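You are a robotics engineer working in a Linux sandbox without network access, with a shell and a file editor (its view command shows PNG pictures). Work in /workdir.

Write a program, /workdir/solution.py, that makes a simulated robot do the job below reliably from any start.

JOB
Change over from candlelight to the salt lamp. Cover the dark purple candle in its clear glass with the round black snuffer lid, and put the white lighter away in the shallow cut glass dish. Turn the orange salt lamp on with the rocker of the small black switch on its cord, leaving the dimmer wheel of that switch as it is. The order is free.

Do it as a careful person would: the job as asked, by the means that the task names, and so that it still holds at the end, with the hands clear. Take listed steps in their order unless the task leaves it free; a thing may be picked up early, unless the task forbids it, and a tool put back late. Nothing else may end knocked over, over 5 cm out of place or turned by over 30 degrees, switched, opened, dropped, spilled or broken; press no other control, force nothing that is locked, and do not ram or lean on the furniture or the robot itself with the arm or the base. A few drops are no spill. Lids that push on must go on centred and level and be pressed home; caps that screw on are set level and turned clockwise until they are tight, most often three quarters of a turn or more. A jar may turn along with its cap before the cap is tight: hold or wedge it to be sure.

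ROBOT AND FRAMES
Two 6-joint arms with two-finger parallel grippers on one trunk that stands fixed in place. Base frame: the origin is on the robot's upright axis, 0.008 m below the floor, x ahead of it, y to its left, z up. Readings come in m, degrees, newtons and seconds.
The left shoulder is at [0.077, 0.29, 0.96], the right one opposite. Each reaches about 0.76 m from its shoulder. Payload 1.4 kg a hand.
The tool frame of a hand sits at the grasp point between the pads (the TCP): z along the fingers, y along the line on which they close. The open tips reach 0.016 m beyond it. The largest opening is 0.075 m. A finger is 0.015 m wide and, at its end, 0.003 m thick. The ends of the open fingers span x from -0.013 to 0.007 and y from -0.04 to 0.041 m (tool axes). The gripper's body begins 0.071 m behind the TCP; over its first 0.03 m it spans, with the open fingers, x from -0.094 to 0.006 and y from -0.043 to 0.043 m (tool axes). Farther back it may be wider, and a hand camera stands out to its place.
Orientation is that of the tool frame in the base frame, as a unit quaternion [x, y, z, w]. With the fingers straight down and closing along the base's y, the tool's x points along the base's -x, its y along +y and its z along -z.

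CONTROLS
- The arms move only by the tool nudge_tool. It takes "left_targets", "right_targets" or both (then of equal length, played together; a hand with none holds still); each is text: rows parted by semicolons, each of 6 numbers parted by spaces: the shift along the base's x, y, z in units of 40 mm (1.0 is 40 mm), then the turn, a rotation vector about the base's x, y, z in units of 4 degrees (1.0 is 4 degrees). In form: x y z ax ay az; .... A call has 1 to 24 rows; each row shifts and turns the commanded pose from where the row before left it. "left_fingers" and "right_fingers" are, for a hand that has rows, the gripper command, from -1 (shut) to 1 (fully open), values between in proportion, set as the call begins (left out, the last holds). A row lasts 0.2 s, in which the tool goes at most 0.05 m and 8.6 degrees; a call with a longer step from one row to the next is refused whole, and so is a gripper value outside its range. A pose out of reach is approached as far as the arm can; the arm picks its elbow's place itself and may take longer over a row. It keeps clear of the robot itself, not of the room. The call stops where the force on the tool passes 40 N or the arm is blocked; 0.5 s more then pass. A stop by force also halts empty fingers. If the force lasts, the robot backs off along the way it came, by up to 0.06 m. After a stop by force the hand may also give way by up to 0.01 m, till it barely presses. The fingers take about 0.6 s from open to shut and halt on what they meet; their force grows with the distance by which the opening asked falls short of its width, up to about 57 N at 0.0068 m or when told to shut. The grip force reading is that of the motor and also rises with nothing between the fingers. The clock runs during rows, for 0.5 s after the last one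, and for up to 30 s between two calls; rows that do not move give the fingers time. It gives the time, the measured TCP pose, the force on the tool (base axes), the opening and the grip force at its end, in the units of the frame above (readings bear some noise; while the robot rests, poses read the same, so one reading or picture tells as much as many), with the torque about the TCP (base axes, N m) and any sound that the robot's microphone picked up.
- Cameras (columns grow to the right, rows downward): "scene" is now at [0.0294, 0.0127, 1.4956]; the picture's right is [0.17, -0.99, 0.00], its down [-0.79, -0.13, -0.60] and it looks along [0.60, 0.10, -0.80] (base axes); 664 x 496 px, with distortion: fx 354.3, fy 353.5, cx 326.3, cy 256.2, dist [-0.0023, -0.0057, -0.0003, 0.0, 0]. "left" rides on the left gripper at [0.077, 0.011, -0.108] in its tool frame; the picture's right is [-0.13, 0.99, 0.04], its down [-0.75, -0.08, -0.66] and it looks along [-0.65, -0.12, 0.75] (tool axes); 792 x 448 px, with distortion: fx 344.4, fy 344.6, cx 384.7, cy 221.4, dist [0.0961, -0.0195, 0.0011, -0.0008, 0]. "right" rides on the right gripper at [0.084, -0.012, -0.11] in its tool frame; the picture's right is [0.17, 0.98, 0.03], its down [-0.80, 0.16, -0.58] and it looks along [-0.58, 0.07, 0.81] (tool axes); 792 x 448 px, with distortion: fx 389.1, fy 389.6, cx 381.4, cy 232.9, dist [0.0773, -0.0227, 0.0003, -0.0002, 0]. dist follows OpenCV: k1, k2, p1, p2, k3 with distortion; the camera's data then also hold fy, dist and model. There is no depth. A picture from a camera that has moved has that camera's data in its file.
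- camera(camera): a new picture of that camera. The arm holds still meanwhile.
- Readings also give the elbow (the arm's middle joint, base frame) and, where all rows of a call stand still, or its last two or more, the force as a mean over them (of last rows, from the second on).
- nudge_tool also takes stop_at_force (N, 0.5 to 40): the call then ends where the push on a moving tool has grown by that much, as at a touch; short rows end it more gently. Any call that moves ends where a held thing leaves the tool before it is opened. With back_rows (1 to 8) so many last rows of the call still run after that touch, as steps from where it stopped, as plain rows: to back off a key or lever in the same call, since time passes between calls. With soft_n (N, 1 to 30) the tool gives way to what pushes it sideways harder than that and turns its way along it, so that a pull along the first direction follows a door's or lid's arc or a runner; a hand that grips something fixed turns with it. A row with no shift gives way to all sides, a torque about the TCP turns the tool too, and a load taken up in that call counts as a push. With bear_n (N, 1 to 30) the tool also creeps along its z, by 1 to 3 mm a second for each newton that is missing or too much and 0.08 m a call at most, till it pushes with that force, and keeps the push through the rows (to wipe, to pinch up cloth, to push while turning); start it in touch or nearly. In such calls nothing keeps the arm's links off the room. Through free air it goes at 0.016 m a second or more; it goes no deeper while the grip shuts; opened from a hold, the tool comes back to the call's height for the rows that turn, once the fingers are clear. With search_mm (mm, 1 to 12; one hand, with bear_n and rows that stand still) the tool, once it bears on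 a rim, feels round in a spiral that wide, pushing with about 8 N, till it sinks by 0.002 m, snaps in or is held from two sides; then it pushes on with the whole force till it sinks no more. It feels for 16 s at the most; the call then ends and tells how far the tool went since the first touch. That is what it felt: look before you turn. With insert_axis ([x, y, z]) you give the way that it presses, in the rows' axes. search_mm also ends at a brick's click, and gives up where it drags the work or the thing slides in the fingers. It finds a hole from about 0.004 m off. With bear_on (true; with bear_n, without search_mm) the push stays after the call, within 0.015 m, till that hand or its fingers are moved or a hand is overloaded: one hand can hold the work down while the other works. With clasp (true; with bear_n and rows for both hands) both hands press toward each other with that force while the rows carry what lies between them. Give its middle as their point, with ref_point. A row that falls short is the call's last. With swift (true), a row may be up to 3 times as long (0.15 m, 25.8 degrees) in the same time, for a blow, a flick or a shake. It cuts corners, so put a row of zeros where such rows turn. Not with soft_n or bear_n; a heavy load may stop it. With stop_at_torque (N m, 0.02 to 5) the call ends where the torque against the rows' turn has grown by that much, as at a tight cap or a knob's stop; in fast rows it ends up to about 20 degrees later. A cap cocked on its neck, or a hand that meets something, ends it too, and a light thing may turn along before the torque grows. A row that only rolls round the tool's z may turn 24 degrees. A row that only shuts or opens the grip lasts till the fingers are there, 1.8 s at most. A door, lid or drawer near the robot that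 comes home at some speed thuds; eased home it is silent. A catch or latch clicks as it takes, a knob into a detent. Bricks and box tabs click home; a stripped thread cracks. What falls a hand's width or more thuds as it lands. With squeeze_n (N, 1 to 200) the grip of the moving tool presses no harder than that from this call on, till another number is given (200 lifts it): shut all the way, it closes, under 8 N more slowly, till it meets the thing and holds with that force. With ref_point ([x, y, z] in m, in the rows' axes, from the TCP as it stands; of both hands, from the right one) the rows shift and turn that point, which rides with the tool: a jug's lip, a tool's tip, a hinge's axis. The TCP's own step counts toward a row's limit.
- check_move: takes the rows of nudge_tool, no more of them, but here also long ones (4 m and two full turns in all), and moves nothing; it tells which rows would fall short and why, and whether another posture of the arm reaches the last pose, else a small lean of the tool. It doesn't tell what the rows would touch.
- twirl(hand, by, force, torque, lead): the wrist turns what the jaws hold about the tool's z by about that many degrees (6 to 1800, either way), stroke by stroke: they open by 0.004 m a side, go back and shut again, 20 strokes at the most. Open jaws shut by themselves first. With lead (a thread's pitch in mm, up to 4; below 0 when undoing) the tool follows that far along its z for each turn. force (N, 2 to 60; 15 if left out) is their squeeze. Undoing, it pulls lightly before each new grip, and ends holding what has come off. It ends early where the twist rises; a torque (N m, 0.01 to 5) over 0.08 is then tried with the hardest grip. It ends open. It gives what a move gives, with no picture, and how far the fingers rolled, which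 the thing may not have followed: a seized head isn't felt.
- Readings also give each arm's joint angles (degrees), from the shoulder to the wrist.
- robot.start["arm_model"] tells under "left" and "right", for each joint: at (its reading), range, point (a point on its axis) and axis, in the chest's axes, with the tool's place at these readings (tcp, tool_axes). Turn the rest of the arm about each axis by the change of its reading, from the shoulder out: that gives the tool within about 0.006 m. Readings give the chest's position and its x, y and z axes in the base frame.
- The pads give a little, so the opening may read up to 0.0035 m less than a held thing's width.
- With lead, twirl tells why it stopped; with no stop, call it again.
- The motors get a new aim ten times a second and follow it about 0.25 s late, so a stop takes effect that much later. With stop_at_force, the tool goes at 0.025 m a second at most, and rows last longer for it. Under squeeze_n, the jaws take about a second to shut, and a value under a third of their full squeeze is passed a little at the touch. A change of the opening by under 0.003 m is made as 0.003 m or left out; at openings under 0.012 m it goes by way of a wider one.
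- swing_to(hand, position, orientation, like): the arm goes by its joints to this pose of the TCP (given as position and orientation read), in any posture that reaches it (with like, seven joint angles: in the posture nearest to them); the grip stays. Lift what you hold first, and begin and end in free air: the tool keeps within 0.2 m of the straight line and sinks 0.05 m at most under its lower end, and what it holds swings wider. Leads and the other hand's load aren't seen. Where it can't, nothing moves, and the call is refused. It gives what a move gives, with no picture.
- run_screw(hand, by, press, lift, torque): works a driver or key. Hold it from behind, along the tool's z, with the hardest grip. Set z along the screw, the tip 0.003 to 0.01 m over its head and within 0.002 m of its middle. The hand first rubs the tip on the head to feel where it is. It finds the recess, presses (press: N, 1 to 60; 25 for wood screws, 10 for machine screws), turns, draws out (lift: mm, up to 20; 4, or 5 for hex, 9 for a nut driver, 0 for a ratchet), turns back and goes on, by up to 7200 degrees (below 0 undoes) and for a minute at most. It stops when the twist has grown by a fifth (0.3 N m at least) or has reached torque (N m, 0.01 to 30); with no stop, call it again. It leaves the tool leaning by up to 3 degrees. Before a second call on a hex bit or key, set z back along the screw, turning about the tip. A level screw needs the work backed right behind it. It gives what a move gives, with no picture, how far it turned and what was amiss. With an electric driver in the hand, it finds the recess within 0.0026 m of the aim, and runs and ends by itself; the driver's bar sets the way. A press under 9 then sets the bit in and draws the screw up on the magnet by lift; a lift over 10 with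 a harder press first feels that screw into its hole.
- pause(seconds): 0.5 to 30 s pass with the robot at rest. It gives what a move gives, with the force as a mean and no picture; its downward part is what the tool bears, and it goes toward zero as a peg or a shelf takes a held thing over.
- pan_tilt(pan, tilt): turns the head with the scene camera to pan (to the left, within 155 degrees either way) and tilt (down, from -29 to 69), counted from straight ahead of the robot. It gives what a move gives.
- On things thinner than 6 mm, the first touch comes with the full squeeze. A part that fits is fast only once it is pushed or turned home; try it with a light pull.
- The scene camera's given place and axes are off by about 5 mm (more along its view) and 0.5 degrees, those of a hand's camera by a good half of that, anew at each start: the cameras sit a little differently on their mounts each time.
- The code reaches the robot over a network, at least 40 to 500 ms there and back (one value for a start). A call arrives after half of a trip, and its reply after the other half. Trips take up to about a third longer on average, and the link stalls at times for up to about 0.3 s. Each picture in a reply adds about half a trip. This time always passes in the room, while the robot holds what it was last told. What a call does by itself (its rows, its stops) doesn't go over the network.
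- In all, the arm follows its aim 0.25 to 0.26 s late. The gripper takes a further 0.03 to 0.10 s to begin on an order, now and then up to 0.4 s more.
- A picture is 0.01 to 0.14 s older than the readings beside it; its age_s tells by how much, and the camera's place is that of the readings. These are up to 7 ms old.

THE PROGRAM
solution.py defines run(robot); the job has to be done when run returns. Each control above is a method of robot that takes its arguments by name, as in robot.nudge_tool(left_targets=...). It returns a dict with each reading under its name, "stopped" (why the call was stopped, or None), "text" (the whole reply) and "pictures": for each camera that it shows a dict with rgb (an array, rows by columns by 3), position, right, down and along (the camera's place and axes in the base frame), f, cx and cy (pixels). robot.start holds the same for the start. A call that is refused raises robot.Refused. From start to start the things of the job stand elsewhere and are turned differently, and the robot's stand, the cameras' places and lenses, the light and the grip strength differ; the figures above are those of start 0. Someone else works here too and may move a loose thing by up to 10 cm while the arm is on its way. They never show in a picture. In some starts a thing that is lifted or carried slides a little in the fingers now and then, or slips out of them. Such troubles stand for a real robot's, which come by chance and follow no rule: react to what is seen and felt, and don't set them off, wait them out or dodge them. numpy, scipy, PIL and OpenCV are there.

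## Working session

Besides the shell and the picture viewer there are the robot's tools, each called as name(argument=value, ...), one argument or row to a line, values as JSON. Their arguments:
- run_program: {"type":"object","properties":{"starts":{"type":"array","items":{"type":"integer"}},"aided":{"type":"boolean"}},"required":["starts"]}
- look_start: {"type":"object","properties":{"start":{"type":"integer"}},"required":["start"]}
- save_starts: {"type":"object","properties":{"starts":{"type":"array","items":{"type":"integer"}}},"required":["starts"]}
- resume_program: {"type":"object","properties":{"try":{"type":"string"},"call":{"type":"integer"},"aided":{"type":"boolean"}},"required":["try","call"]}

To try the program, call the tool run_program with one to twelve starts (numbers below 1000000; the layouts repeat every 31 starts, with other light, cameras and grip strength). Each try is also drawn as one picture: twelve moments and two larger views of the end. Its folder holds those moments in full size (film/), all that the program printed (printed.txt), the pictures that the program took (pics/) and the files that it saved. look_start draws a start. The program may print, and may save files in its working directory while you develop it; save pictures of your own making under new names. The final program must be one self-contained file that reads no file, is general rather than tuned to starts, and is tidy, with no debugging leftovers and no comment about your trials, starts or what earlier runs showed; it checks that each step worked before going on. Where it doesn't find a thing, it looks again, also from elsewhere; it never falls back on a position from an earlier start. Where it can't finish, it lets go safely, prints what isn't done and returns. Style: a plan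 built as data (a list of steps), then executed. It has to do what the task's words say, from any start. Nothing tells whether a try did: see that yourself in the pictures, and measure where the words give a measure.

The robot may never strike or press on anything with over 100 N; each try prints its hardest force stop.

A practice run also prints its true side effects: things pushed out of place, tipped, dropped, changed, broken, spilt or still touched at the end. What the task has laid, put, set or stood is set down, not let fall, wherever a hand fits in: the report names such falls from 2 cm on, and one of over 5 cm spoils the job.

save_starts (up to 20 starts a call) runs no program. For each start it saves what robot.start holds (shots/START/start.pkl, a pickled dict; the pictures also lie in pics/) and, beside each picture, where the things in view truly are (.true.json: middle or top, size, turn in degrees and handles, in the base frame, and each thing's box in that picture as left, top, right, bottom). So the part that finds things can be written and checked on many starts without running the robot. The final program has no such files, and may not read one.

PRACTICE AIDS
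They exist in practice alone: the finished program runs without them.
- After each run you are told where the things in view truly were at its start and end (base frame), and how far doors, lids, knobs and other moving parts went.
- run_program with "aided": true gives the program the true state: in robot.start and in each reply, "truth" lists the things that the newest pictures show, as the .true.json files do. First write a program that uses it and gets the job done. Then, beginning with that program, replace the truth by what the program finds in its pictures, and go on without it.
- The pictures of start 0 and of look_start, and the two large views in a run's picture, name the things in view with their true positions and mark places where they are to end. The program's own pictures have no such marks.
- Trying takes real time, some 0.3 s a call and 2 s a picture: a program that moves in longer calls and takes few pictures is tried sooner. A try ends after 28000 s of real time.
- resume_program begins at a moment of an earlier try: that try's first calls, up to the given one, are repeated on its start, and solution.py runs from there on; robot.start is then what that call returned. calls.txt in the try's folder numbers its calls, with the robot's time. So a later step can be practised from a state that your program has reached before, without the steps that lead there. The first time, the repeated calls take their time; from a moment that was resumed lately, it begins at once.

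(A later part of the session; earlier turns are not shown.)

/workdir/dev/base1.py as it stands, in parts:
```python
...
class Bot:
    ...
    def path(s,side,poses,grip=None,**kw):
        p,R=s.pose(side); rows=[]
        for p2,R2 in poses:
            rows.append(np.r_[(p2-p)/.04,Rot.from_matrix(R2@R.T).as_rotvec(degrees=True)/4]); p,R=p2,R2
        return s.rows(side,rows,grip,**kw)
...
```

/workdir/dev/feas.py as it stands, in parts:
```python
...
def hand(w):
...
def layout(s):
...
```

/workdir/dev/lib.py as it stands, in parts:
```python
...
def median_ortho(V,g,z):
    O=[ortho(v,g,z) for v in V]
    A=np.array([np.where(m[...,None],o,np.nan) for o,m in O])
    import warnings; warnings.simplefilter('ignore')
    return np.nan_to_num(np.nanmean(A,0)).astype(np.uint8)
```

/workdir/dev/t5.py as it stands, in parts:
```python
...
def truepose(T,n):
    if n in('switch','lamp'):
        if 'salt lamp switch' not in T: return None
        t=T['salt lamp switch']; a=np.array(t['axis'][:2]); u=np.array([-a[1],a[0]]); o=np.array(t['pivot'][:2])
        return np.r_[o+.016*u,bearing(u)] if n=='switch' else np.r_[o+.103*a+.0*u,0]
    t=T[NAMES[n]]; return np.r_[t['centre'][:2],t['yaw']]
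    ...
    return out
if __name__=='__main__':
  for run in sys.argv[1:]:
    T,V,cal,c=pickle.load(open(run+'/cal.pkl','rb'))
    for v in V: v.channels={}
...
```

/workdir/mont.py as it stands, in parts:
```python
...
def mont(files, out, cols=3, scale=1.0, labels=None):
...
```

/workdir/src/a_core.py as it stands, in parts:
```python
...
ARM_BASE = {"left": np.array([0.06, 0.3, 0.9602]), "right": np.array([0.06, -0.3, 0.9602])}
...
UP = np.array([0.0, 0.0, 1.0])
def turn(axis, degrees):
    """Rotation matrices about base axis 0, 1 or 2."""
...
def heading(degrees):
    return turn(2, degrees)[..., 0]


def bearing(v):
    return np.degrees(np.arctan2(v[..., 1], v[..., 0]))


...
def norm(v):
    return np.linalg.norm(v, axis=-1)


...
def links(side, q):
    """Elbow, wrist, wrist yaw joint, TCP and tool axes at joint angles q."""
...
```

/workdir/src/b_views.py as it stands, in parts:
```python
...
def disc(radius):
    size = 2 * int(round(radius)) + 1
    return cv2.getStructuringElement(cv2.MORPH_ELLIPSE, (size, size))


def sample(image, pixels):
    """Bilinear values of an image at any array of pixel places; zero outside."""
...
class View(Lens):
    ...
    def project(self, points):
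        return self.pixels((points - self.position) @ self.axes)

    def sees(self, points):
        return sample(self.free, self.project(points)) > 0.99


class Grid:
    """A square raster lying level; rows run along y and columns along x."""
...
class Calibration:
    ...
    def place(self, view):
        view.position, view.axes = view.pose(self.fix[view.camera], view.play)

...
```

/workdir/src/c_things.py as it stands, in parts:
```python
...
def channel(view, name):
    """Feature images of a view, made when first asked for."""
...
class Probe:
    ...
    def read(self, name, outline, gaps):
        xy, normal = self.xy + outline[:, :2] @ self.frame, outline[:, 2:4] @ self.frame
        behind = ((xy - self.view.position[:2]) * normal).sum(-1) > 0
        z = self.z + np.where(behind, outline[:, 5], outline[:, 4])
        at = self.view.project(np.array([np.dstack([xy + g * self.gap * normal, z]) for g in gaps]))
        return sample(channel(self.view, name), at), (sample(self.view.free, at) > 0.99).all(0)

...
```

View /workdir/v/a.png

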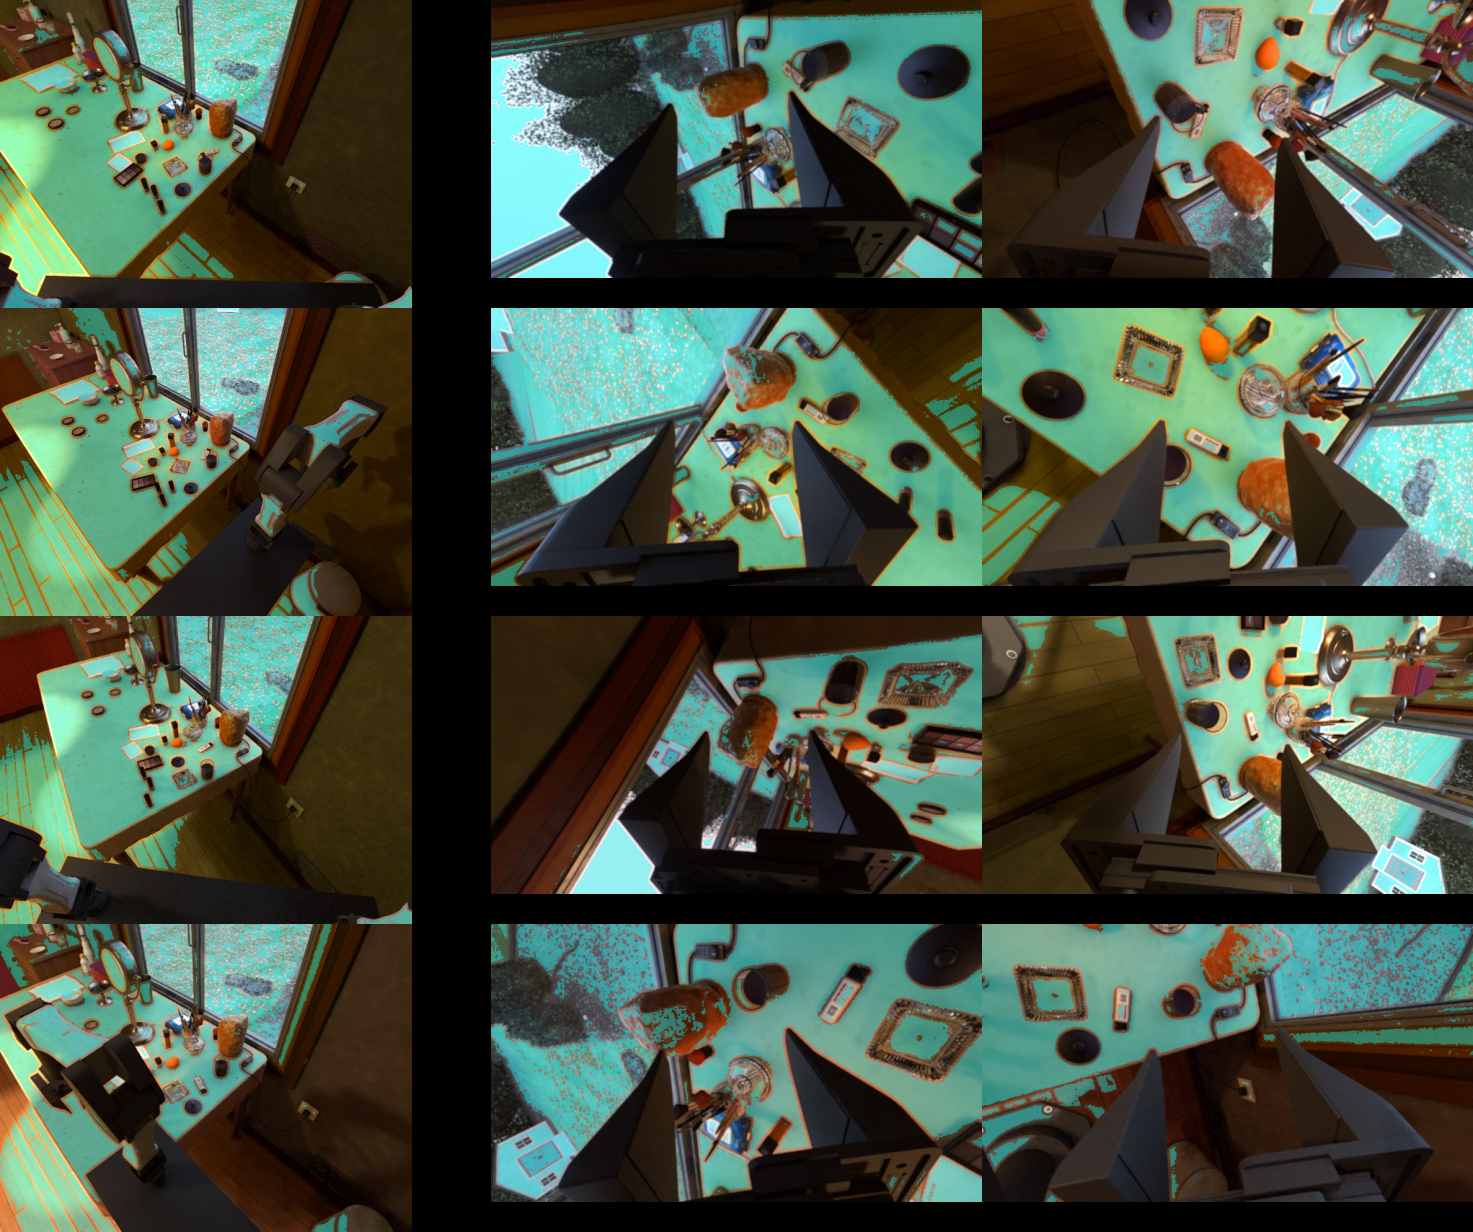

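```bash
cd /workdir && cat > /tmp/a.py <<'EOF'
import sys; sys.path.insert(0,'dev')
from feas import *
for s in range(31):
    d,obs,tz=layout(s)
    st=pickle.load(open(f'shots/{s}/start.pkl','rb'))
    if 'salt lamp switch' in d:
        t=d['salt lamp switch']; a=np.array(t['axis'][:2]); u=np.array([-a[1],a[0]]); o=np.array(t['pivot'][:2])
        rel=lambda n:((np.array(d[n]['centre'][:2])-o)@np.c_[u,a]).round(2)
        print(s,'pan',st['head pan, tilt'][0],o,'u %.0f'%np.degrees(np.arctan2(u[1],u[0])),*[rel(n) for n in('glass candle','lighter','cut glass dish','candle snuffer lid')])
    else: print(s,'pan',st['head pan, tilt'][0],'candle',d['glass candle']['centre'][:2])
EOF
python3 /tmp/a.py; python3 -c "
import pickle
L=pickle.load(open('runs/007_start1/log.pkl','rb'))
for t in L[2]['truth']: print(t)
print(L[2]['text'][:1500])
" | cut -c1-330
```

```text
0 pan 9.6 [ 0.774 -0.145] u 140 [0.24 0.01] [0.16 0.05] [0.32 0.11] [0.37 0.01]
1 pan -52.4 [ 0.464 -0.649] u 96 [0.18 0.02] [0.14 0.09] [0.29 0.12] [ 0.34 -0.  ]
2 pan -2.5 [ 0.75 -0.17] u 140 [0.16 0.04] [0.22 0.14] [0.31 0.11] [ 0.36 -0.02]
3 pan -13.4 [ 0.728 -0.269] u 133 [0.19 0.03] [0.2  0.11] [0.31 0.12] [0.35 0.  ]
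4 pan -16.3 [ 0.728 -0.252] u 137 [0.19 0.01] [0.15 0.12] [0.31 0.13] [0.32 0.  ]
5 pan -2.2 [ 0.748 -0.098] u 131 [ 0.23 -0.01] [0.14 0.13] [0.33 0.02] [0.3  0.12]
6 pan -5.5 [ 0.762 -0.223] u 139 [0.28 0.02] [ 0.16 -0.02] [0.26 0.12] [0.36 0.02]
7 pan 33.0 [0.663 0.447] u -178 [0.14 0.04] [0.25 0.05] [0.35 0.1 ] [0.34 0.01]
8 pan 8.8 [ 0.775 -0.156] u 139 [ 0.17 -0.01] [0.21 0.06] [0.32 0.02] [0.32 0.11]
9 pan 12.6 [ 0.738 -0.208] u 134 [ 0.15 -0.01] [0.15 0.1 ] [0.31 0.12] [ 0.33 -0.  ]
10 pan -51.8 [ 0.306 -0.671] u 88 [0.21 0.13] [0.16 0.04] [0.33 0.02] [0.33 0.14]
11 pan 30.5 [ 0.657 -0.059] u 131 [ 0.27 -0.01] [0.18 0.09] [0.3  0.12] [ 0.37 -0.  ]
12 pan -14.7 [ 0.733 -0.197] u 139 [ 0.24 -0.02] [0.16 0.11] [0.32 0.1 ] [0.36 0.  ]
13 pan 1.1 candle [0.675, -0.035]
14 pan 1.8 [ 0.738 -0.129] u 135 [0.21 0.  ] [0.17 0.08] [0.34 0.04] [0.34 0.13]
15 pan -18.7 [ 0.661 -0.263] u 129 [0.17 0.03] [0.14 0.09] [0.3  0.11] [ 0.26 -0.02]
16 pan 2.1 candle [0.636, -0.093]
17 pan 2.5 candle [0.615, 0.074]
18 pan -19.4 [ 0.743 -0.287] u 133 [ 0.2 -0. ] [0.14 0.12] [0.31 0.09] [0.38 0.  ]
19 pan -36.2 [ 0.493 -0.609] u 97 [ 0.19 -0.02] [0.22 0.14] [0.3  0.12] [ 0.36 -0.02]
20 pan -60.0 candle [0.28, -0.561]
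21 pan -21.0 [ 0.717 -0.274] u 133 [ 0.19 -0.  ] [0.19 0.08] [0.31 0.14] [ 0.29 -0.02]
22 pan -13.7 [ 0.744 -0.187] u 135 [0.19 0.06] [0.18 0.12] [0.31 0.12] [0.33 0.  ]
23 pan 16.8 [ 0.72  -0.179] u 142 [0.22 0.03] [0.14 0.11] [0.3  0.13] [0.33 0.02]
24 pan -17.7 candle [0.642, -0.088]
25 pan 7.8 candle [0.585, -0.014]
26 pan 9.8 [ 0.749 -0.251] u 134 [ 0.18 -0.  ] [0.16 0.13] [0.29 0.12] [0.34 0.  ]
27 pan 37.8 [0.658 0.455] u -174 [0.16 0.02] [0.24 0.01] [0.31 0.12] [ 0.35 -0.03]
28 pan 8.1 [ 0.736 -0.277] u 130 [0.18 0.06] [0.11 0.05] [0.3  0.14] [ 0.33 -0.01]
29 pan 47.0 [0.66  0.447] u -174 [0.15 0.03] [0.22 0.04] [0.34 0.1 ] [ 0.29 -0.01]
30 pan 7.3 [ 0.784 -0.238] u 133 [ 0.27 -0.  ] [0.2  0.11] [0.36 0.  ] [0.32 0.14]
{'name': 'candle snuffer lid', 'centre': [0.426, -0.307, 0.767], 'size': [0.064, 0.064, 0.026], 'yaw': 67.0, 'tilt': 0, 'foot_top_z': [0.754, 0.78]}
{'name': 'glass candle', 'centre': [0.467, -0.47, 0.792], 'size': [0.058, 0.058, 0.076], 'yaw': 115.0, 'tilt': 0, 'foot_top_z': [0.754, 0.83]}
{'name': 'lighter', 'centre': [0.539, -0.498, 0.76], 'size': [0.08, 0.022, 0.012], 'yaw': -68.0, 'tilt': 0, 'foot_top_z': [0.754, 0.765]}
{'name': 'cut glass dish', 'centre': [0.554, -0.343, 0.765], 'size': [0.082, 0.082, 0.022], 'yaw': 34.0, 'tilt': 0, 'foot_top_z': [0.754, 0.776]}
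{'name': 'salt lamp switch', 'centre': [0.464, -0.649, 0.768], 'moves': 'turns', 'axis': [0.99, 0.1, 0.0], 'pivot': [0.464, -0.649, 0.767], 'now': -12.0, 'shut_open': [-12.0, 12.0]}
taken
```

```bash
cd /workdir && cat > src/d_space.py <<'EOF'
# ---------------------------------------------------------------------------
# Free space: what stands on the table, and the room that an arm takes up.
# ---------------------------------------------------------------------------

# Upright solids of each thing: (shift along x, half length, half width, rounding, height).
SOLIDS = {
    "lamp": [(0, 0, 0, LAMP_RADIUS + 0.008, LAMP_HEIGHT + 0.005)],
    "candle": [(0, 0, 0, GLASS_RADIUS, GLASS_HEIGHT)],
    "lid": [(0, 0, 0, LID_RADIUS, 0.008), (0, 0, 0, KNOB_RADIUS, LID_HEIGHT)],
    "dish": [(0, DISH_HALF, DISH_HALF, 0, DISH_HEIGHT)],
    "lighter": [(0, *LIGHTER_SIZE[:2] / 2, 0, LIGHTER_SIZE[2])],
    "switch": [(0, *SWITCH_SIZE[:2] / 2, 0, DIAL_TOP)],
}
TALLEST, WALL_GAP = 0.22, 0.01


class Thing:
    """A thing where it was last seen: the middle of its foot, and its yaw."""

    def __init__(self, name, pose, z):
        self.name, self.foot, self.yaw = name, np.r_[pose[:2], z], pose[2]

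    @property
    def pose(self):
        return np.r_[self.foot[:2], self.yaw]

    def point(self, local):
        return self.foot + np.asarray(local) @ turn(2, -self.yaw)

    def corners(self, margin=0.0):
        around = heading(np.arange(16) * 22.5 + 11.25)
        return self.point(np.concatenate([
            np.sign(around) * [length, width, 0] + around * (rounding + margin) + [x, 0, z]
            for x, length, width, rounding, height in SOLIDS[self.name] for z in (0, height)]))

    def distance(self, points):
        local = (points - self.foot) @ turn(2, self.yaw)
        gaps = []
        for x, length, width, rounding, height in SOLIDS[self.name]:
            beyond = abs(local[..., :2] - [x, 0]) - [length, width]
            aside = norm(np.maximum(beyond, 0)) + np.minimum(beyond.max(-1), 0) - rounding
            above = local[..., 2] - height
            gaps.append(np.where(np.minimum(aside, above) > 0, np.hypot(aside, above),
                                 np.maximum(aside, above)))
        return np.min(gaps, 0)


def hand_spheres(opening):
    """The gripper as rows (x, y, z, radius) in tool axes."""
    sections = [(0.016, 0.001, 0.003), (0.009, -0.0125, 0.005), (-0.008, -0.024, 0.009),
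                (-0.027, -0.035, 0.017), (-0.048, -0.05, 0.027), (-0.07, -0.075, 0.01)]
    rows = [[x, sign * (opening / 2 + y), z, 0] for z, back, thick in sections for sign in (1, -1)
            for x, y in ((0.006, thick), (back / 2, thick * 0.7), (back, 0.003))]
    rows += [[x, y, -0.083, 0.012] for x in (-0.082, -0.057, -0.032, -0.006) for y in (-0.035, 0, 0.035)]
    rows += [[-0.044, 0, z, 0.036] for z in (-0.115, -0.14, -0.166)]
    rows += [[0.088, 0, -0.117, 0.024], [0.05, 0, -0.12, 0.012], [0.02, 0, -0.12, 0.012]]
    return np.array(rows)


def arm_spheres(side, q, hand):
    """Centres and radii of spheres that cover the arm and the given hand."""
    elbow, wrist, knuckle, p, R = links(side, q)
    limb = [knuckle] + [wrist + (elbow - wrist) * share for share in (0, 0.2, 0.4, 0.6, 0.8, 1)]
    limb += [elbow + (ARM_BASE[side] - elbow) * share for share in (0.25, 0.5, 0.75)]
    centres = np.concatenate([p[..., None, :] + hand[:, :3] @ np.swapaxes(R, -1, -2),
                              np.stack(limb, -2)], -2)
    return centres, np.r_[hand[:, 3], [0.042] * len(limb)]


def bare_pixels(view, centre):
    """Where a view shows the cloth, or something as bright and smooth behind the table."""
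    points = Grid(centre, 0.15, 0.005).at(centre[2])
    at = view.project(points[view.sees(points)])
    if len(at) < 200:
        return None
    red, orange, grain = (channel(view, name) for name in ("red", "orange", "grain"))
    level = np.median(sample(red, at))
    at = at[sample(red, at) >= level]
    bare = ((red > level - 0.55) & (orange < np.median(sample(orange, at)) + 0.3)
            & (grain < np.median(sample(grain, at)) + 0.6))
    _, labels, stats, _ = cv2.connectedComponentsWithStats(bare.astype(np.uint8), connectivity=4)
    return (bare & (stats[labels, cv2.CC_STAT_AREA] > 150)).astype(np.float32)


def table_outline(views, masks, grid, z):
    """The convex outline of the largest patch of cloth, as a mask on the grid."""
    points = grid.at(z)
    bare = sum(sample(mask * view.free, view.project(points)) for view, mask in zip(views, masks))
    cloth = bare > 0.7 * sum(view.sees(points) for view in views) + 0.01
    _, labels, stats, _ = cv2.connectedComponentsWithStats(
        cv2.erode(cloth.astype(np.uint8), disc(1)), connectivity=4)
    largest = (labels == 1 + stats[1:, cv2.CC_STAT_AREA].argmax()).astype(np.uint8)
    return cv2.fillConvexPoly(largest, cv2.convexHull(cv2.findNonZero(largest)), 1).astype(np.float32)


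class Room:
    """The things of the job, and a height map of all else, carved out of the views."""

    def __init__(self, views, things, centre):
        self.things, self.table = things, centre[2]
        self.grid = Grid(centre, 0.45, 0.005)
        views, masks = zip(*[(v, m) for v in views if (m := bare_pixels(v, centre)) is not None])
        self.top = table_outline(views, masks, self.grid, self.table)
        for view, mask in zip(views, masks):
            for thing in things.values():
                outline = cv2.convexHull(view.project(thing.corners(0.005)).astype(np.int32))
                hides = thing.name in ("lamp", "candle")
                cv2.fillConvexPoly(mask, outline, -1 if hides else 1)
        self.heights = self.carve(views, masks)
        levels = np.arange(0, 0.4, self.grid.cell)
        free = levels >= self.heights[..., None]
        self.field = ndimage.distance_transform_edt(free).astype(np.float32) * self.grid.cell

    def carve(self, views, masks):
        """A place is taken if it hides the cloth in the views, or stands unseen on such a place."""
        grid = self.grid
        cells = np.nonzero(self.top)
        heights, below = np.zeros(self.top.shape), False
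        for height in np.arange(0.015, TALLEST, 0.008):
            points = grid.at(self.table + height)[cells]
            clear, hiding, unseen = np.zeros((3, len(points)))
            for view, mask in zip(views, masks):
                value, seen = sample(mask, view.project(points)), view.sees(points)
                reach = (view.position[2] - self.table) / (view.position[2] - self.table - height)
                behind = sample(self.top, grid.index(view.position + (points - view.position) * reach))
                covered = seen & (abs(value) < 0.5)
                clear += seen & (value >= 0.5)
                hiding += covered & (behind > 0.99)
                unseen += covered & (behind <= 0.99)
            below = (clear <= 0.15 * hiding) & (hiding + unseen * below >= 2)
            heights[cells[0][below], cells[1][below]] = height + 0.004
        return heights

    def distance(self, points, ignore=()):
        """How far points are from everything that stands on the table."""
        index = np.moveaxis(self.grid.index(points)[..., ::-1], -1, 0)
        level = (points[..., 2] - self.table) / self.grid.cell
        gap = ndimage.map_coordinates(self.field, [*index, level], order=1, mode="nearest")
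        for name, thing in self.things.items():
            if name not in ignore:
                gap = np.minimum(gap, thing.distance(points))
        return gap


EOF
cat > dev/t6.py <<'EOF'
exec(open('dev/t5.py').read().split("if __name__")[0].replace('+.0*u','+.02*u'))
def show_room(room,V,cal):
    g=Grid(room.grid.xy[room.grid.size//2,room.grid.size//2],.45,.005/4); im=median_ortho(V,g,cal.table)
    H=sample(room.heights.astype(np.float32),np.round(room.grid.index(g.xy)))
    col=cv2.applyColorMap((H/.22*255).astype(np.uint8),cv2.COLORMAP_JET); im[H>0]=col[H>0]
    top=(sample(room.top,room.grid.index(g.xy))>.5).astype(np.uint8)
    cv2.drawContours(im,cv2.findContours(top,0,1)[0],-1,(255,255,255))
    for t in room.things.values(): cv2.polylines(im,[cv2.convexHull(g.index(t.corners()).astype(np.int32))],True,(0,255,0))
    return im
if __name__=='__main__':
  ims=[]
  for run in sys.argv[1:]:
    T,V,cal,c=pickle.load(open(run+'/cal.pkl','rb'))
    for v in V: v.channels={}
    things={n:Thing(n,truepose(T,n),cal.table) for n in KINDS}
    t=time.time(); room=Room(V,things,np.r_[c[:2],cal.table]); print(time.time()-t)
    ims.append(show_room(room,V,cal))
  mont(ims,'v/a.png',2,.9)
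EOF
python3 dev/t6.py runs/007_start{0,1,5,7}
```

```text
0.5468378067016602
0.3332939147949219
0.3428177833557129
0.25890350341796875
```

View /workdir/v/a.png

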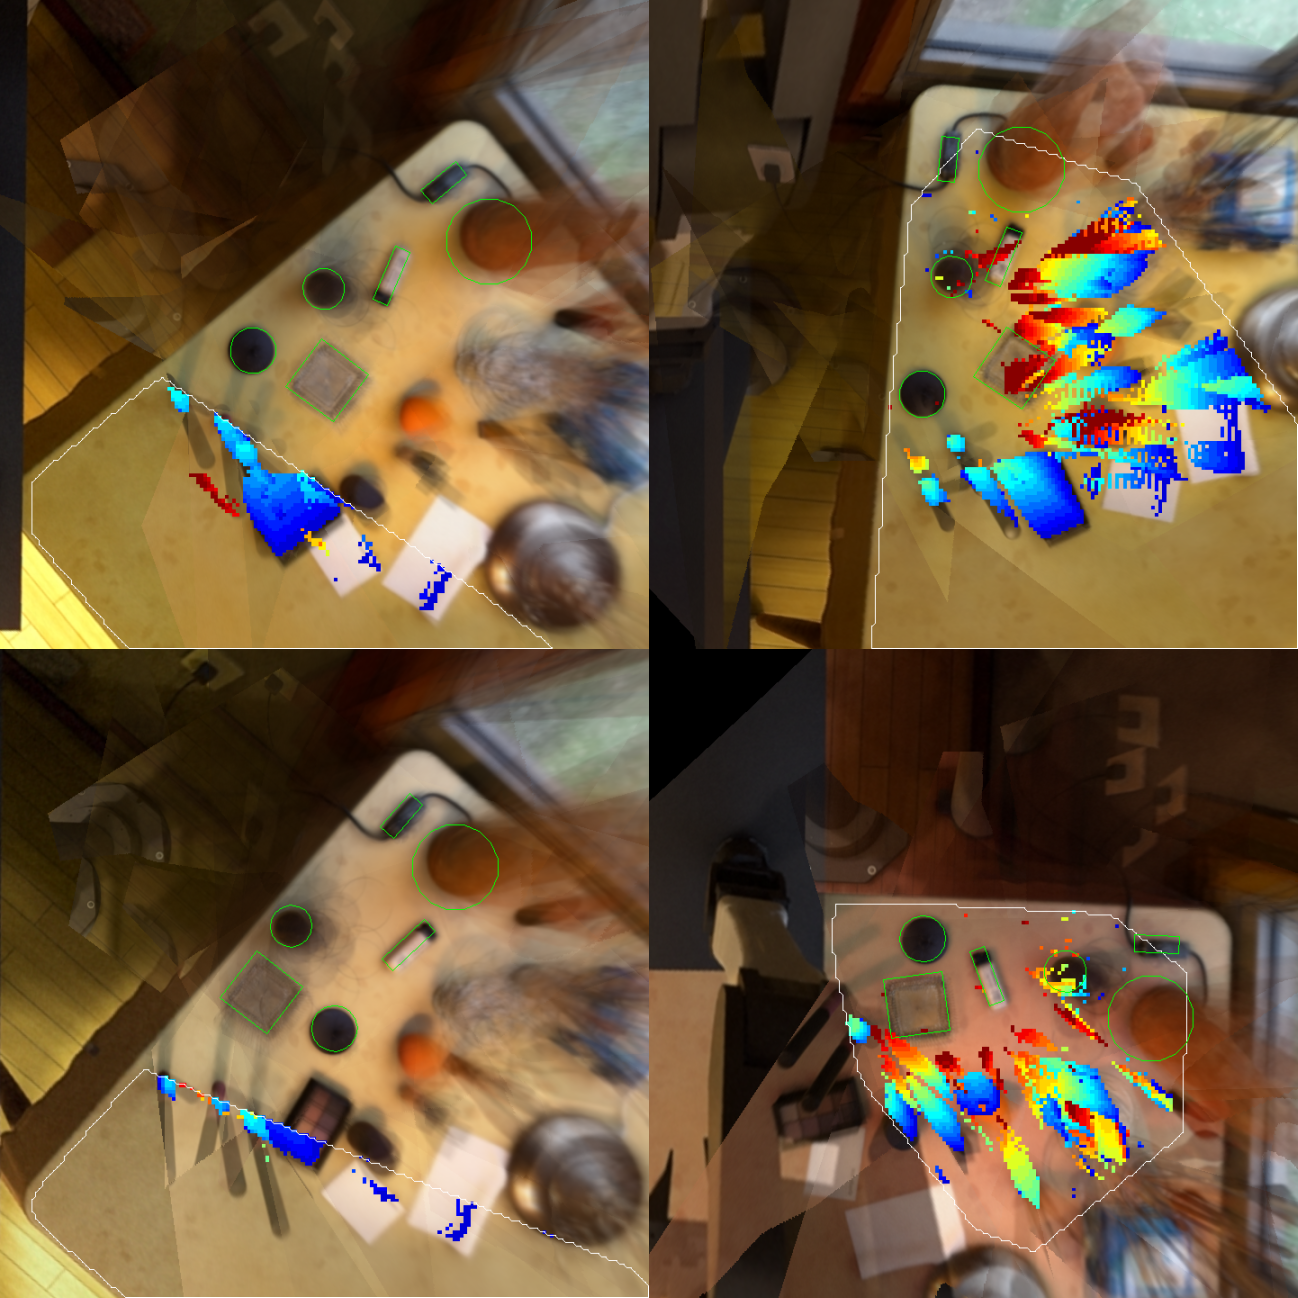

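```bash
cd /workdir && python3 - <<'EOF'
s=open('src/d_space.py').read()
s=s.replace("cloth = bare > 0.7 * sum(view.sees(points) for view in views) + 0.01","cloth = bare > 0.3 * sum(view.sees(points) for view in views) + 0.5")
s=s.replace("        cv2.erode(cloth.astype(np.uint8), disc(1)), connectivity=4)","        cloth.astype(np.uint8), connectivity=4)")
a=s.index("        heights, below = np.zeros"); b=s.index("    def distance(self, points, ignore")
s=s[:a]+'''        heights, doubt = np.zeros(self.top.shape), 0
        for height in np.arange(0.012, TALLEST, 0.008):
            points = grid.at(self.table + height)[cells]
            clear, covered = np.zeros((2, len(points)))
            for view, mask in zip(views, masks):
                value, seen = sample(mask, view.project(points)), view.sees(points)
                clear += seen & (value >= 0.5)
                covered += seen & (abs(value) < 0.5)
            taken = clear < 0.2 * covered
            doubt = np.where(taken & (doubt < 4), np.maximum(doubt - 0.5, 0), doubt + 1)
            standing = taken & (doubt < 2)
            heights[cells[0][standing], cells[1][standing]] = height + 0.004
        return heights

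'''+s[b:]
s=s.replace('"""A place is taken if it hides the cloth in the views, or stands unseen on such a place."""','"""Raises a column on each cell for as long as it hides the cloth in nearly all views."""')
open('src/d_space.py','w').write(s)
EOF
python3 dev/t6.py runs/007_start{0,1,5,7}
```

```text
0.7939932346343994
0.32210826873779297
0.546309232711792
0.2605710029602051
```

View /workdir/v/a.png

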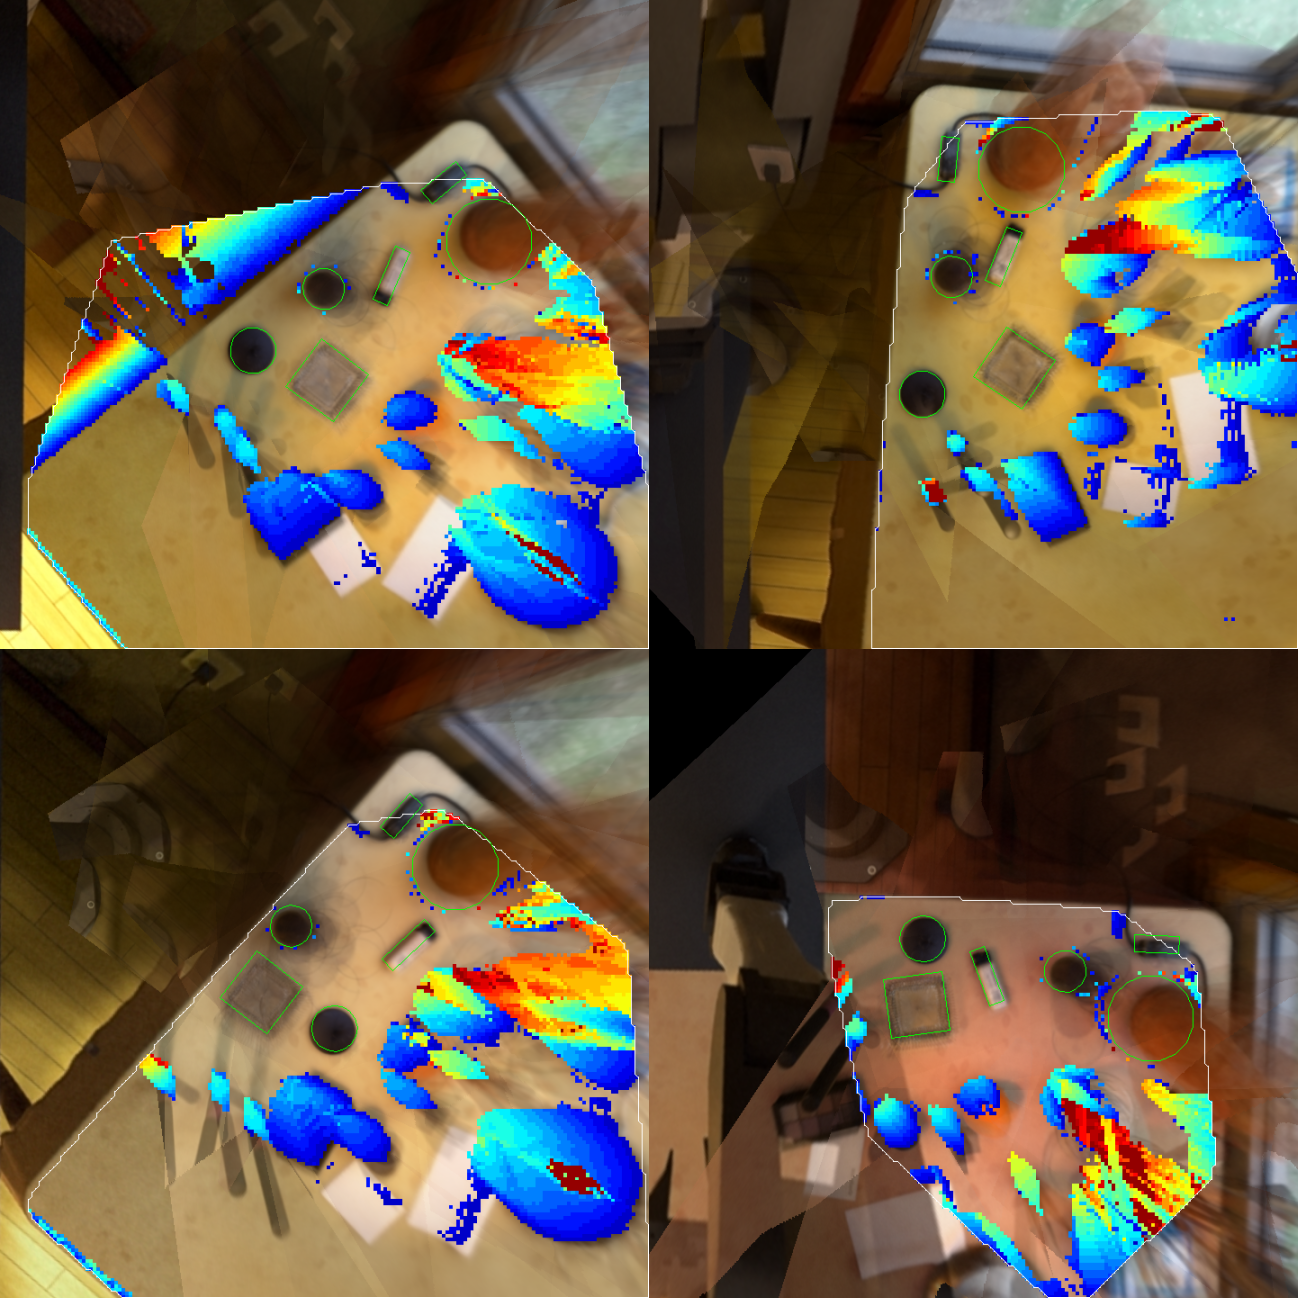

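```bash
cd /workdir && python3 - <<'EOF'
s=open('src/d_space.py').read()
a=s.index("def table_outline"); b=s.index("    def distance(self, points, ignore")
s=s[:a]+'''def beyond_front_edge(xy, cloth):
    """How far places lie beyond the straight edge where the cloth ends toward the robot."""
    best = (-np.inf,)
    for normal in heading(bearing(-xy.mean(0)) + np.arange(-75, 76))[:, :2]:
        out = (xy @ normal - (xy @ normal).min()) / 0.005
        drop = np.convolve(np.bincount(out.astype(int), cloth), [-1] * 5 + [1] * 5, "valid")
        if drop.max() > best[0]:
            best = drop.max(), (out - drop.argmax() - 5) * 0.005
    return best[1]


def carve(views, masks, feet):
    """Raises a column on each foot for as long as it hides the cloth in nearly all views."""
    heights, doubt = np.zeros((2, len(feet)))
    for height in np.arange(0.012, TALLEST, 0.008):
        live = np.flatnonzero(doubt < 4)
        clear, covered = sum(sample(mask, view.project(feet[live] + height * UP))
                             for view, mask in zip(views, masks)).T
        taken = clear < 0.2 * covered - (0.3 if height > 0.1 else 0.1)
        doubt[live] = np.where(taken, np.maximum(doubt[live] - 0.5, 0), doubt[live] + 1)
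        heights[live[taken & (doubt[live] < 2)]] = height + 0.004
    return heights


class Room:
    """The things of the job, and a height map of all else, carved out of the views."""

    def __init__(self, views, things, table):
        self.things, self.table = things, table
        centre = np.mean([thing.foot for thing in things.values()], 0)
        self.grid = grid = Grid(centre, 0.5, 0.005)
        views, masks = zip(*[(v, self.evidence(v, bare)) for v in views
                             if (bare := bare_pixels(v, centre)) is not None])
        feet = grid.at(table)
        near = np.min([norm(feet - thing.foot) for thing in things.values()], 0) < 0.28
        clear, covered = sum(sample(m, v.project(feet[near])) for v, m in zip(views, masks)).T
        self.inland = np.zeros(near.shape, np.float32)
        self.inland[near] = -beyond_front_edge(grid.xy[near], (clear - covered) / (clear + covered + 1))
        self.heights = np.zeros(near.shape, np.float32)
        self.heights[self.inland > 0.012] = carve(views, masks, feet[self.inland > 0.012])
        self.heights[~self.known_zone()] = np.inf
        free = np.arange(0, 0.4, grid.cell) >= self.heights[..., None]
        self.field = ndimage.distance_transform_edt(free).astype(np.float32) * grid.cell

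    def evidence(self, view, bare):
        """Two layers: where the view is clear of unknown things, and where it shows some."""
        mask = np.dstack([bare, ~bare]).astype(np.float32)
        for name in reversed(SOLIDS):
            if name in self.things:
                outline = view.project(self.things[name].corners(0.006)).astype(np.int32)
                is_low = SOLIDS[name][-1][-1] < 0.03
                cv2.fillConvexPoly(mask, cv2.convexHull(outline), (float(is_low), 0))
        return mask * view.free[..., None]

    def known_zone(self):
        """The span between the arms and the things; there may be walls beyond it."""
        around = heading(np.arange(0, 360, 15))
        points = [base + 0.4 * around for base in ARM_BASE.values()]
        points += [thing.corners(0.055 if name in FIXED else 0.15) for name, thing in self.things.items()]
        hull = cv2.convexHull(self.grid.index(np.concatenate(points)).astype(np.int32))
        return cv2.fillConvexPoly(np.zeros(self.heights.shape, np.uint8), hull, 1) > 0

'''+s[b:]
s=s.replace("TALLEST, WALL_GAP = 0.22, 0.01",'FIXED = ("lamp", "switch")\nTALLEST = 0.22')
s=s.replace("return (bare & (stats[labels, cv2.CC_STAT_AREA] > 150)).astype(np.float32)","return bare & (stats[labels, cv2.CC_STAT_AREA] > 150)")
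open('src/d_space.py','w').write(s)
s=open('dev/t6.py').read()
s=s.replace("room.top","room.inland").replace("g.xy))>.5)","g.xy))>.001)").replace("np.r_[c[:2],cal.table]","cal.table")
open('dev/t6.py','w').write(s)
EOF
python3 dev/t6.py runs/007_start{0,1,5,7}
```

```text
0.5332603454589844
0.24380707740783691
0.3436455726623535
0.25981831550598145
```

View /workdir/v/a.png

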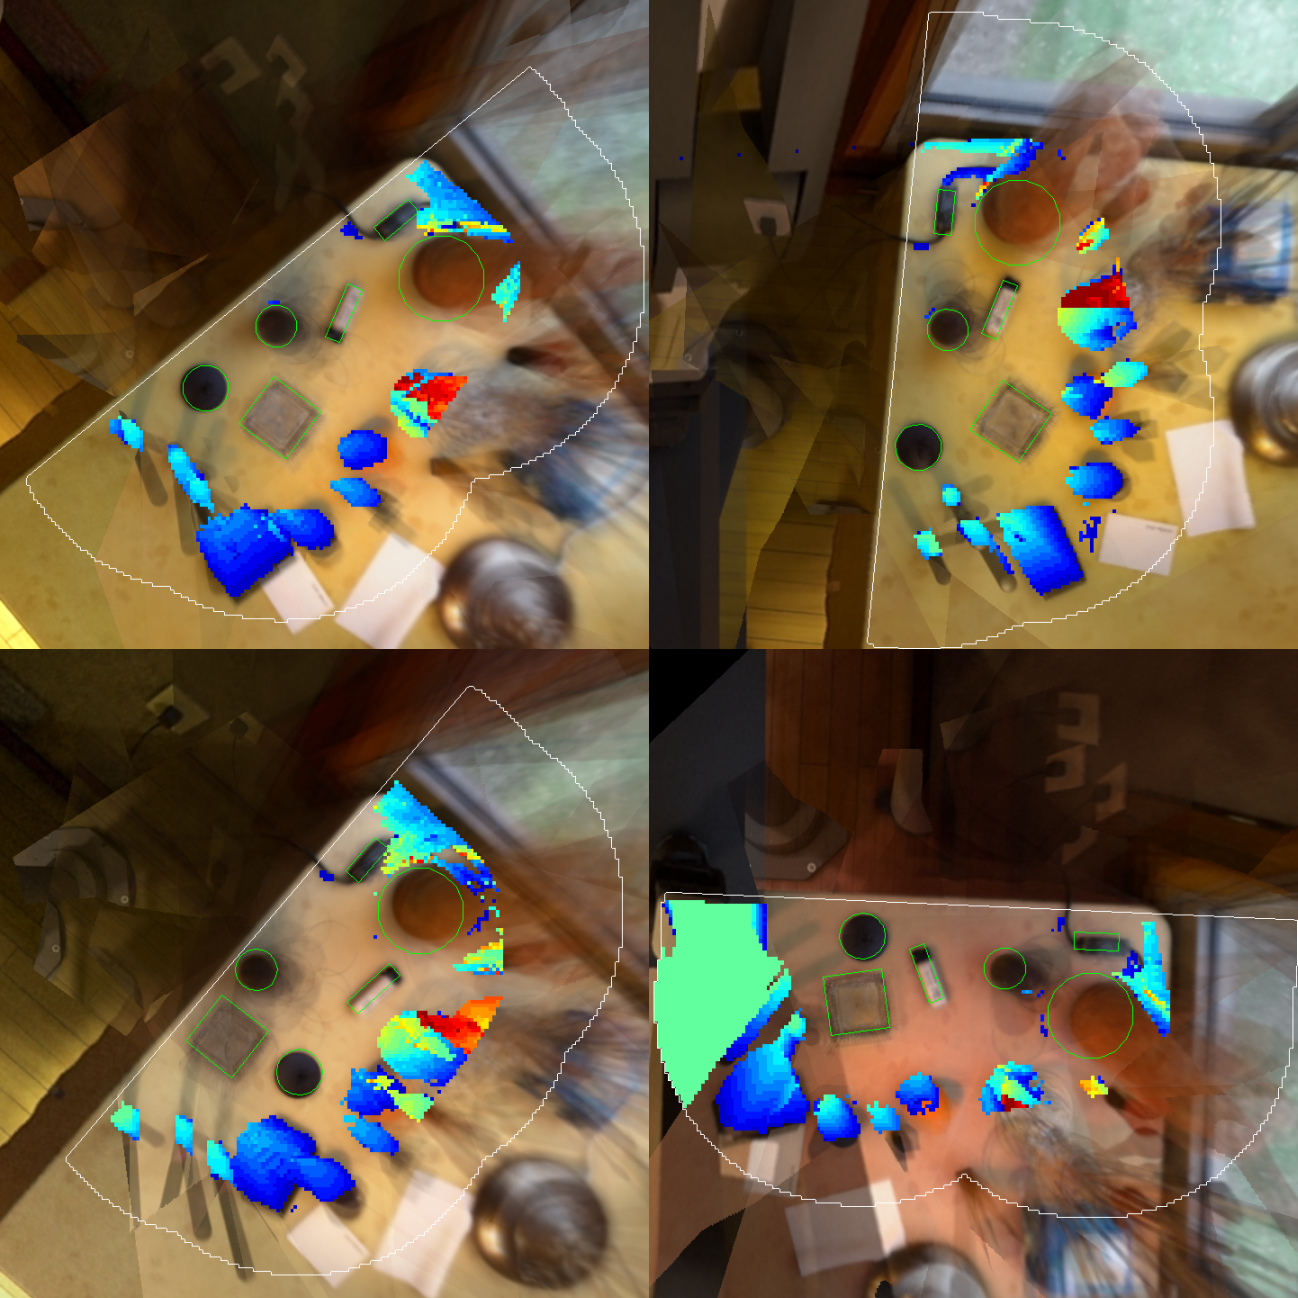

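```bash
cd /workdir && cat dev/fiterr.py; python3 dev/fiterr.py 2>&1 | tail -30; python3 - <<'EOF'
import pickle
L=pickle.load(open('runs/006_start7/log.pkl','rb'))
print(L[5].keys()); print(L[5]['text'])
EOF
```

```text
import sys; sys.path.insert(0,'dev')
from base1 import *
from scipy.optimize import least_squares
def chain(side,q):
    P=[];A=[]
    R=rot('z',q[0]); P.append(BASE[side]);A.append(R[:,2]); p=BASE[side]+R@[.02,0,0]
    P.append(p);A.append(R[:,1]); R=R@rot('y',q[1]); p=p+R@[0,0,.264]
    P.append(p);A.append(R[:,1]); R=R@rot('y',q[2]-90); p=p+R@[.245,0,.06]
    P.append(p);A.append(R[:,1]); R=R@rot('y',q[3]); p=p+R@[.074,0,0]
    P.append(p);A.append(R[:,2]); R=R@rot('z',q[4])@rot('y',90)@rot('z',q[5])
    P.append(p);A.append(R[:,2])
    C=[P[0],(P[1]+P[2])/2,(P[2]+P[3])/2,(P[3]+P[4])/2,P[4]+.02*R[:,2],P[4]+.08*R[:,2]]; M=[.15,1.47,.98,.47,.4,.55]
    tau=[sum(np.dot(np.cross(C[k]-P[j],[0,0,-9.81*M[k]]),A[j]) for k in range(j,6)) for j in range(6)]
    return np.array(tau)
for run in sys.argv[1:]:
    L=pickle.load(open(run+'/log.pkl','rb'))
    D=[];last=None
    for r in L:
        if r['tag'] not in('pose','small'): continue
        side=r['side']; p=np.array(r[side+'_position']); R=Rot.from_quat(r[side+'_orientation']).as_matrix(); q=ik(side,p,R)[1]
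        j=r[side+'_joint angles']; sg=1 if side=='right' else -1
        qr=np.array([sg*j[0],j[1],j[3],j[4],sg*(90-j[5]),sg*j[6]])
        t=[t for t in r['truth'] if t['name']=='lighter']; bt=[t for t in r['truth'] if t['name']=='lighter button']
        if t and bt and last is not None: D.append((qr,np.array(t[0]['centre']),np.array(bt[0]['axis']),np.sign(qr-last)*(abs(qr-last)>.5),chain(side,qr),t[0]['tilt'],r['tag'],q-qr,p,R))
        last=qr
    print(run,len(D),'ik-vs-read',np.abs([d[7] for d in D]).max(0))
    def res(x,use):
        out=[]
        for q,c,ax,sg,tau,tilt,*_ in D:
            p,R=fk(side,q+use[0]*x[6:12]+use[1]*x[12:18]*tau+use[2]*x[18:24]*sg+use[3]*x[24:30]*np.tanh(tau/.05))
            Rl=R@Rot.from_rotvec(x[3:6]).as_matrix()@R0
            out.append(np.r_[(p+R@x[:3]+use[4]*x[30:33]-c)*1000,(Rl[:,0]-ax)*57,np.degrees(np.arccos(Rl[2,2]))-tilt])
        return np.array(out)
    s=np.sign((D[0][9].T@D[0][2])[0]); R0=np.diag([s,-s,-1.])
    for use in [(0,0,0,0,0),(1,0,0,0,0),(1,1,0,0,0),(1,1,0,0,1),(1,1,1,0,1),(1,1,0,1,1),(1,1,1,1,1)]:
        f=least_squares(lambda x:np.r_[res(x,use).ravel(),x[6:30]*.1],np.zeros(33),loss='soft_l1'); e=res(f.x,use)
        print(use,'rms',np.sqrt((e**2).mean(0)).round(2)); print('    ',f.x[:3].round(4),np.degrees(f.x[3:6]).round(1),'off',f.x[6:12].round(2),'flex',f.x[12:18].round(2),'bl',f.x[18:24].round(2),'gbl',f.x[24:30].round(2),f.x[30:].round(4))
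dict_keys(['stopped', 'text', 't', 'left_position', 'left_orientation', 'left_force', 'left_ft_torque', 'left_opening', 'left_gripper_force', 'left_joint angles', 'left_elbow', 'right_position', 'right_orientation', 'right_force', 'right_ft_torque', 'right_opening', 'right_gripper_force', 'right_joint angles', 'right_elbow', "left joints allow a turn about the tool's z of", 'chest position', 'chest axes', 'head pan, tilt', 'truth', 'pictures', 'taken', 'tag', 'cam'])
taken
```

```bash
cd /workdir && python3 dev/fiterr.py runs/006_start7 runs/006_start10 2>&1 | grep -A1 -E "^\(1, 1, 1, 0|^\(1, 0, 0, 0|^\(1, 1, 0, 0, 1|runs"; python3 - <<'EOF'
import pickle
L=pickle.load(open('runs/006_start7/log.pkl','rb'))
print([r['text'] for r in L if r['tag']=='pose'][3])
EOF
```

```text
runs/006_start7 107 ik-vs-read [0.09   0.4552 0.9326 0.547  0.137  0.153 ]
(0, 0, 0, 0, 0) rms [2.63 5.83 5.19 0.97 0.66 1.08 1.87]
--
(1, 0, 0, 0, 0) rms [1.39 2.31 2.22 0.34 0.28 0.36 0.44]
     [-0.001  -0.0003  0.0101] [0.  1.3 0.5] off [-1.03 -1.53  2.1  -2.85  1.26  0.  ] flex [0. 0. 0. 0. 0. 0.] bl [0. 0. 0. 0. 0. 0.] gbl [0. 0. 0. 0. 0. 0.] [-11.8833   2.1604  10.1367]
--
(1, 1, 0, 0, 1) rms [0.87 1.23 0.63 0.21 0.21 0.21 0.3 ]
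     [-0.0012  0.0007  0.013 ] [-0.1  1.7  1.1] off [-0.13 -1.39  1.04 -3.22  1.14  0.  ] flex [ 0.    0.07 -0.01  0.16  0.65  0.  ] bl [-0. -0.  0. -0. -0.  0.] gbl [-0. -0. -0. -0.  0.  0.] [-0.0107 -0.0036  0.0007]
(1, 1, 1, 0, 1) rms [0.52 0.78 0.59 0.17 0.18 0.2  0.3 ]
     [-0.0014  0.0008  0.0134] [-0.   1.7  1.1] off [-0.17 -0.7   0.33 -3.28  1.09  0.  ] flex [0.   0.04 0.04 0.22 0.74 0.  ] bl [-0.16 -0.03 -0.02 -0.03 -0.05 -0.07] gbl [-0.  0.  0. -0. -0.  0.] [-0.0125 -0.0021  0.0019]
t: 74.6
left_position: [0.4564, 0.0775, 0.9148]
left_orientation: [-0.244, 0.92, -0.129, 0.278]
left_force: [3.8, -3.1, 0.2]
left_mean force: [3.45, -2.7, 0.51]
left_ft_torque: [0.09, 0.03, -0.02]
left_opening: 0.0215
left_gripper_force: 60.0
left_joint angles: [28.8, 17.5, 0.0, 104.9, 23.5, 100.8, 55.2]
left_elbow: [0.147, 0.2519, 1.212]
right_position: [0.0424, -0.5006, 1.0192]
right_orientation: [0.732, 0.679, -0.036, 0.031]
right_force: [-0.3, 0.4, 0.0]
right_mean force: [-0.09, 0.28, -0.06]
right_ft_torque: [-0.01, -0.01, 0.0]
right_opening: 0.0751
right_gripper_force: 0.0
right_joint angles: [-94.7, -10.0, 0.0, 104.0, 80.6, 90.2, -0.5]
right_elbow: [0.062, -0.2741, 1.2199]
left joints allow a turn about the tool's z of: [180.0, -60.0]
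chest position: [-0.0, 0.0, 0.9599]
chest axes: [[1.0, 0.0, 0.0], [0.0, 1.0, 0.0], [0.0, 0.0, 1.0]]
head pan, tilt: [33.0, 58.1]
```

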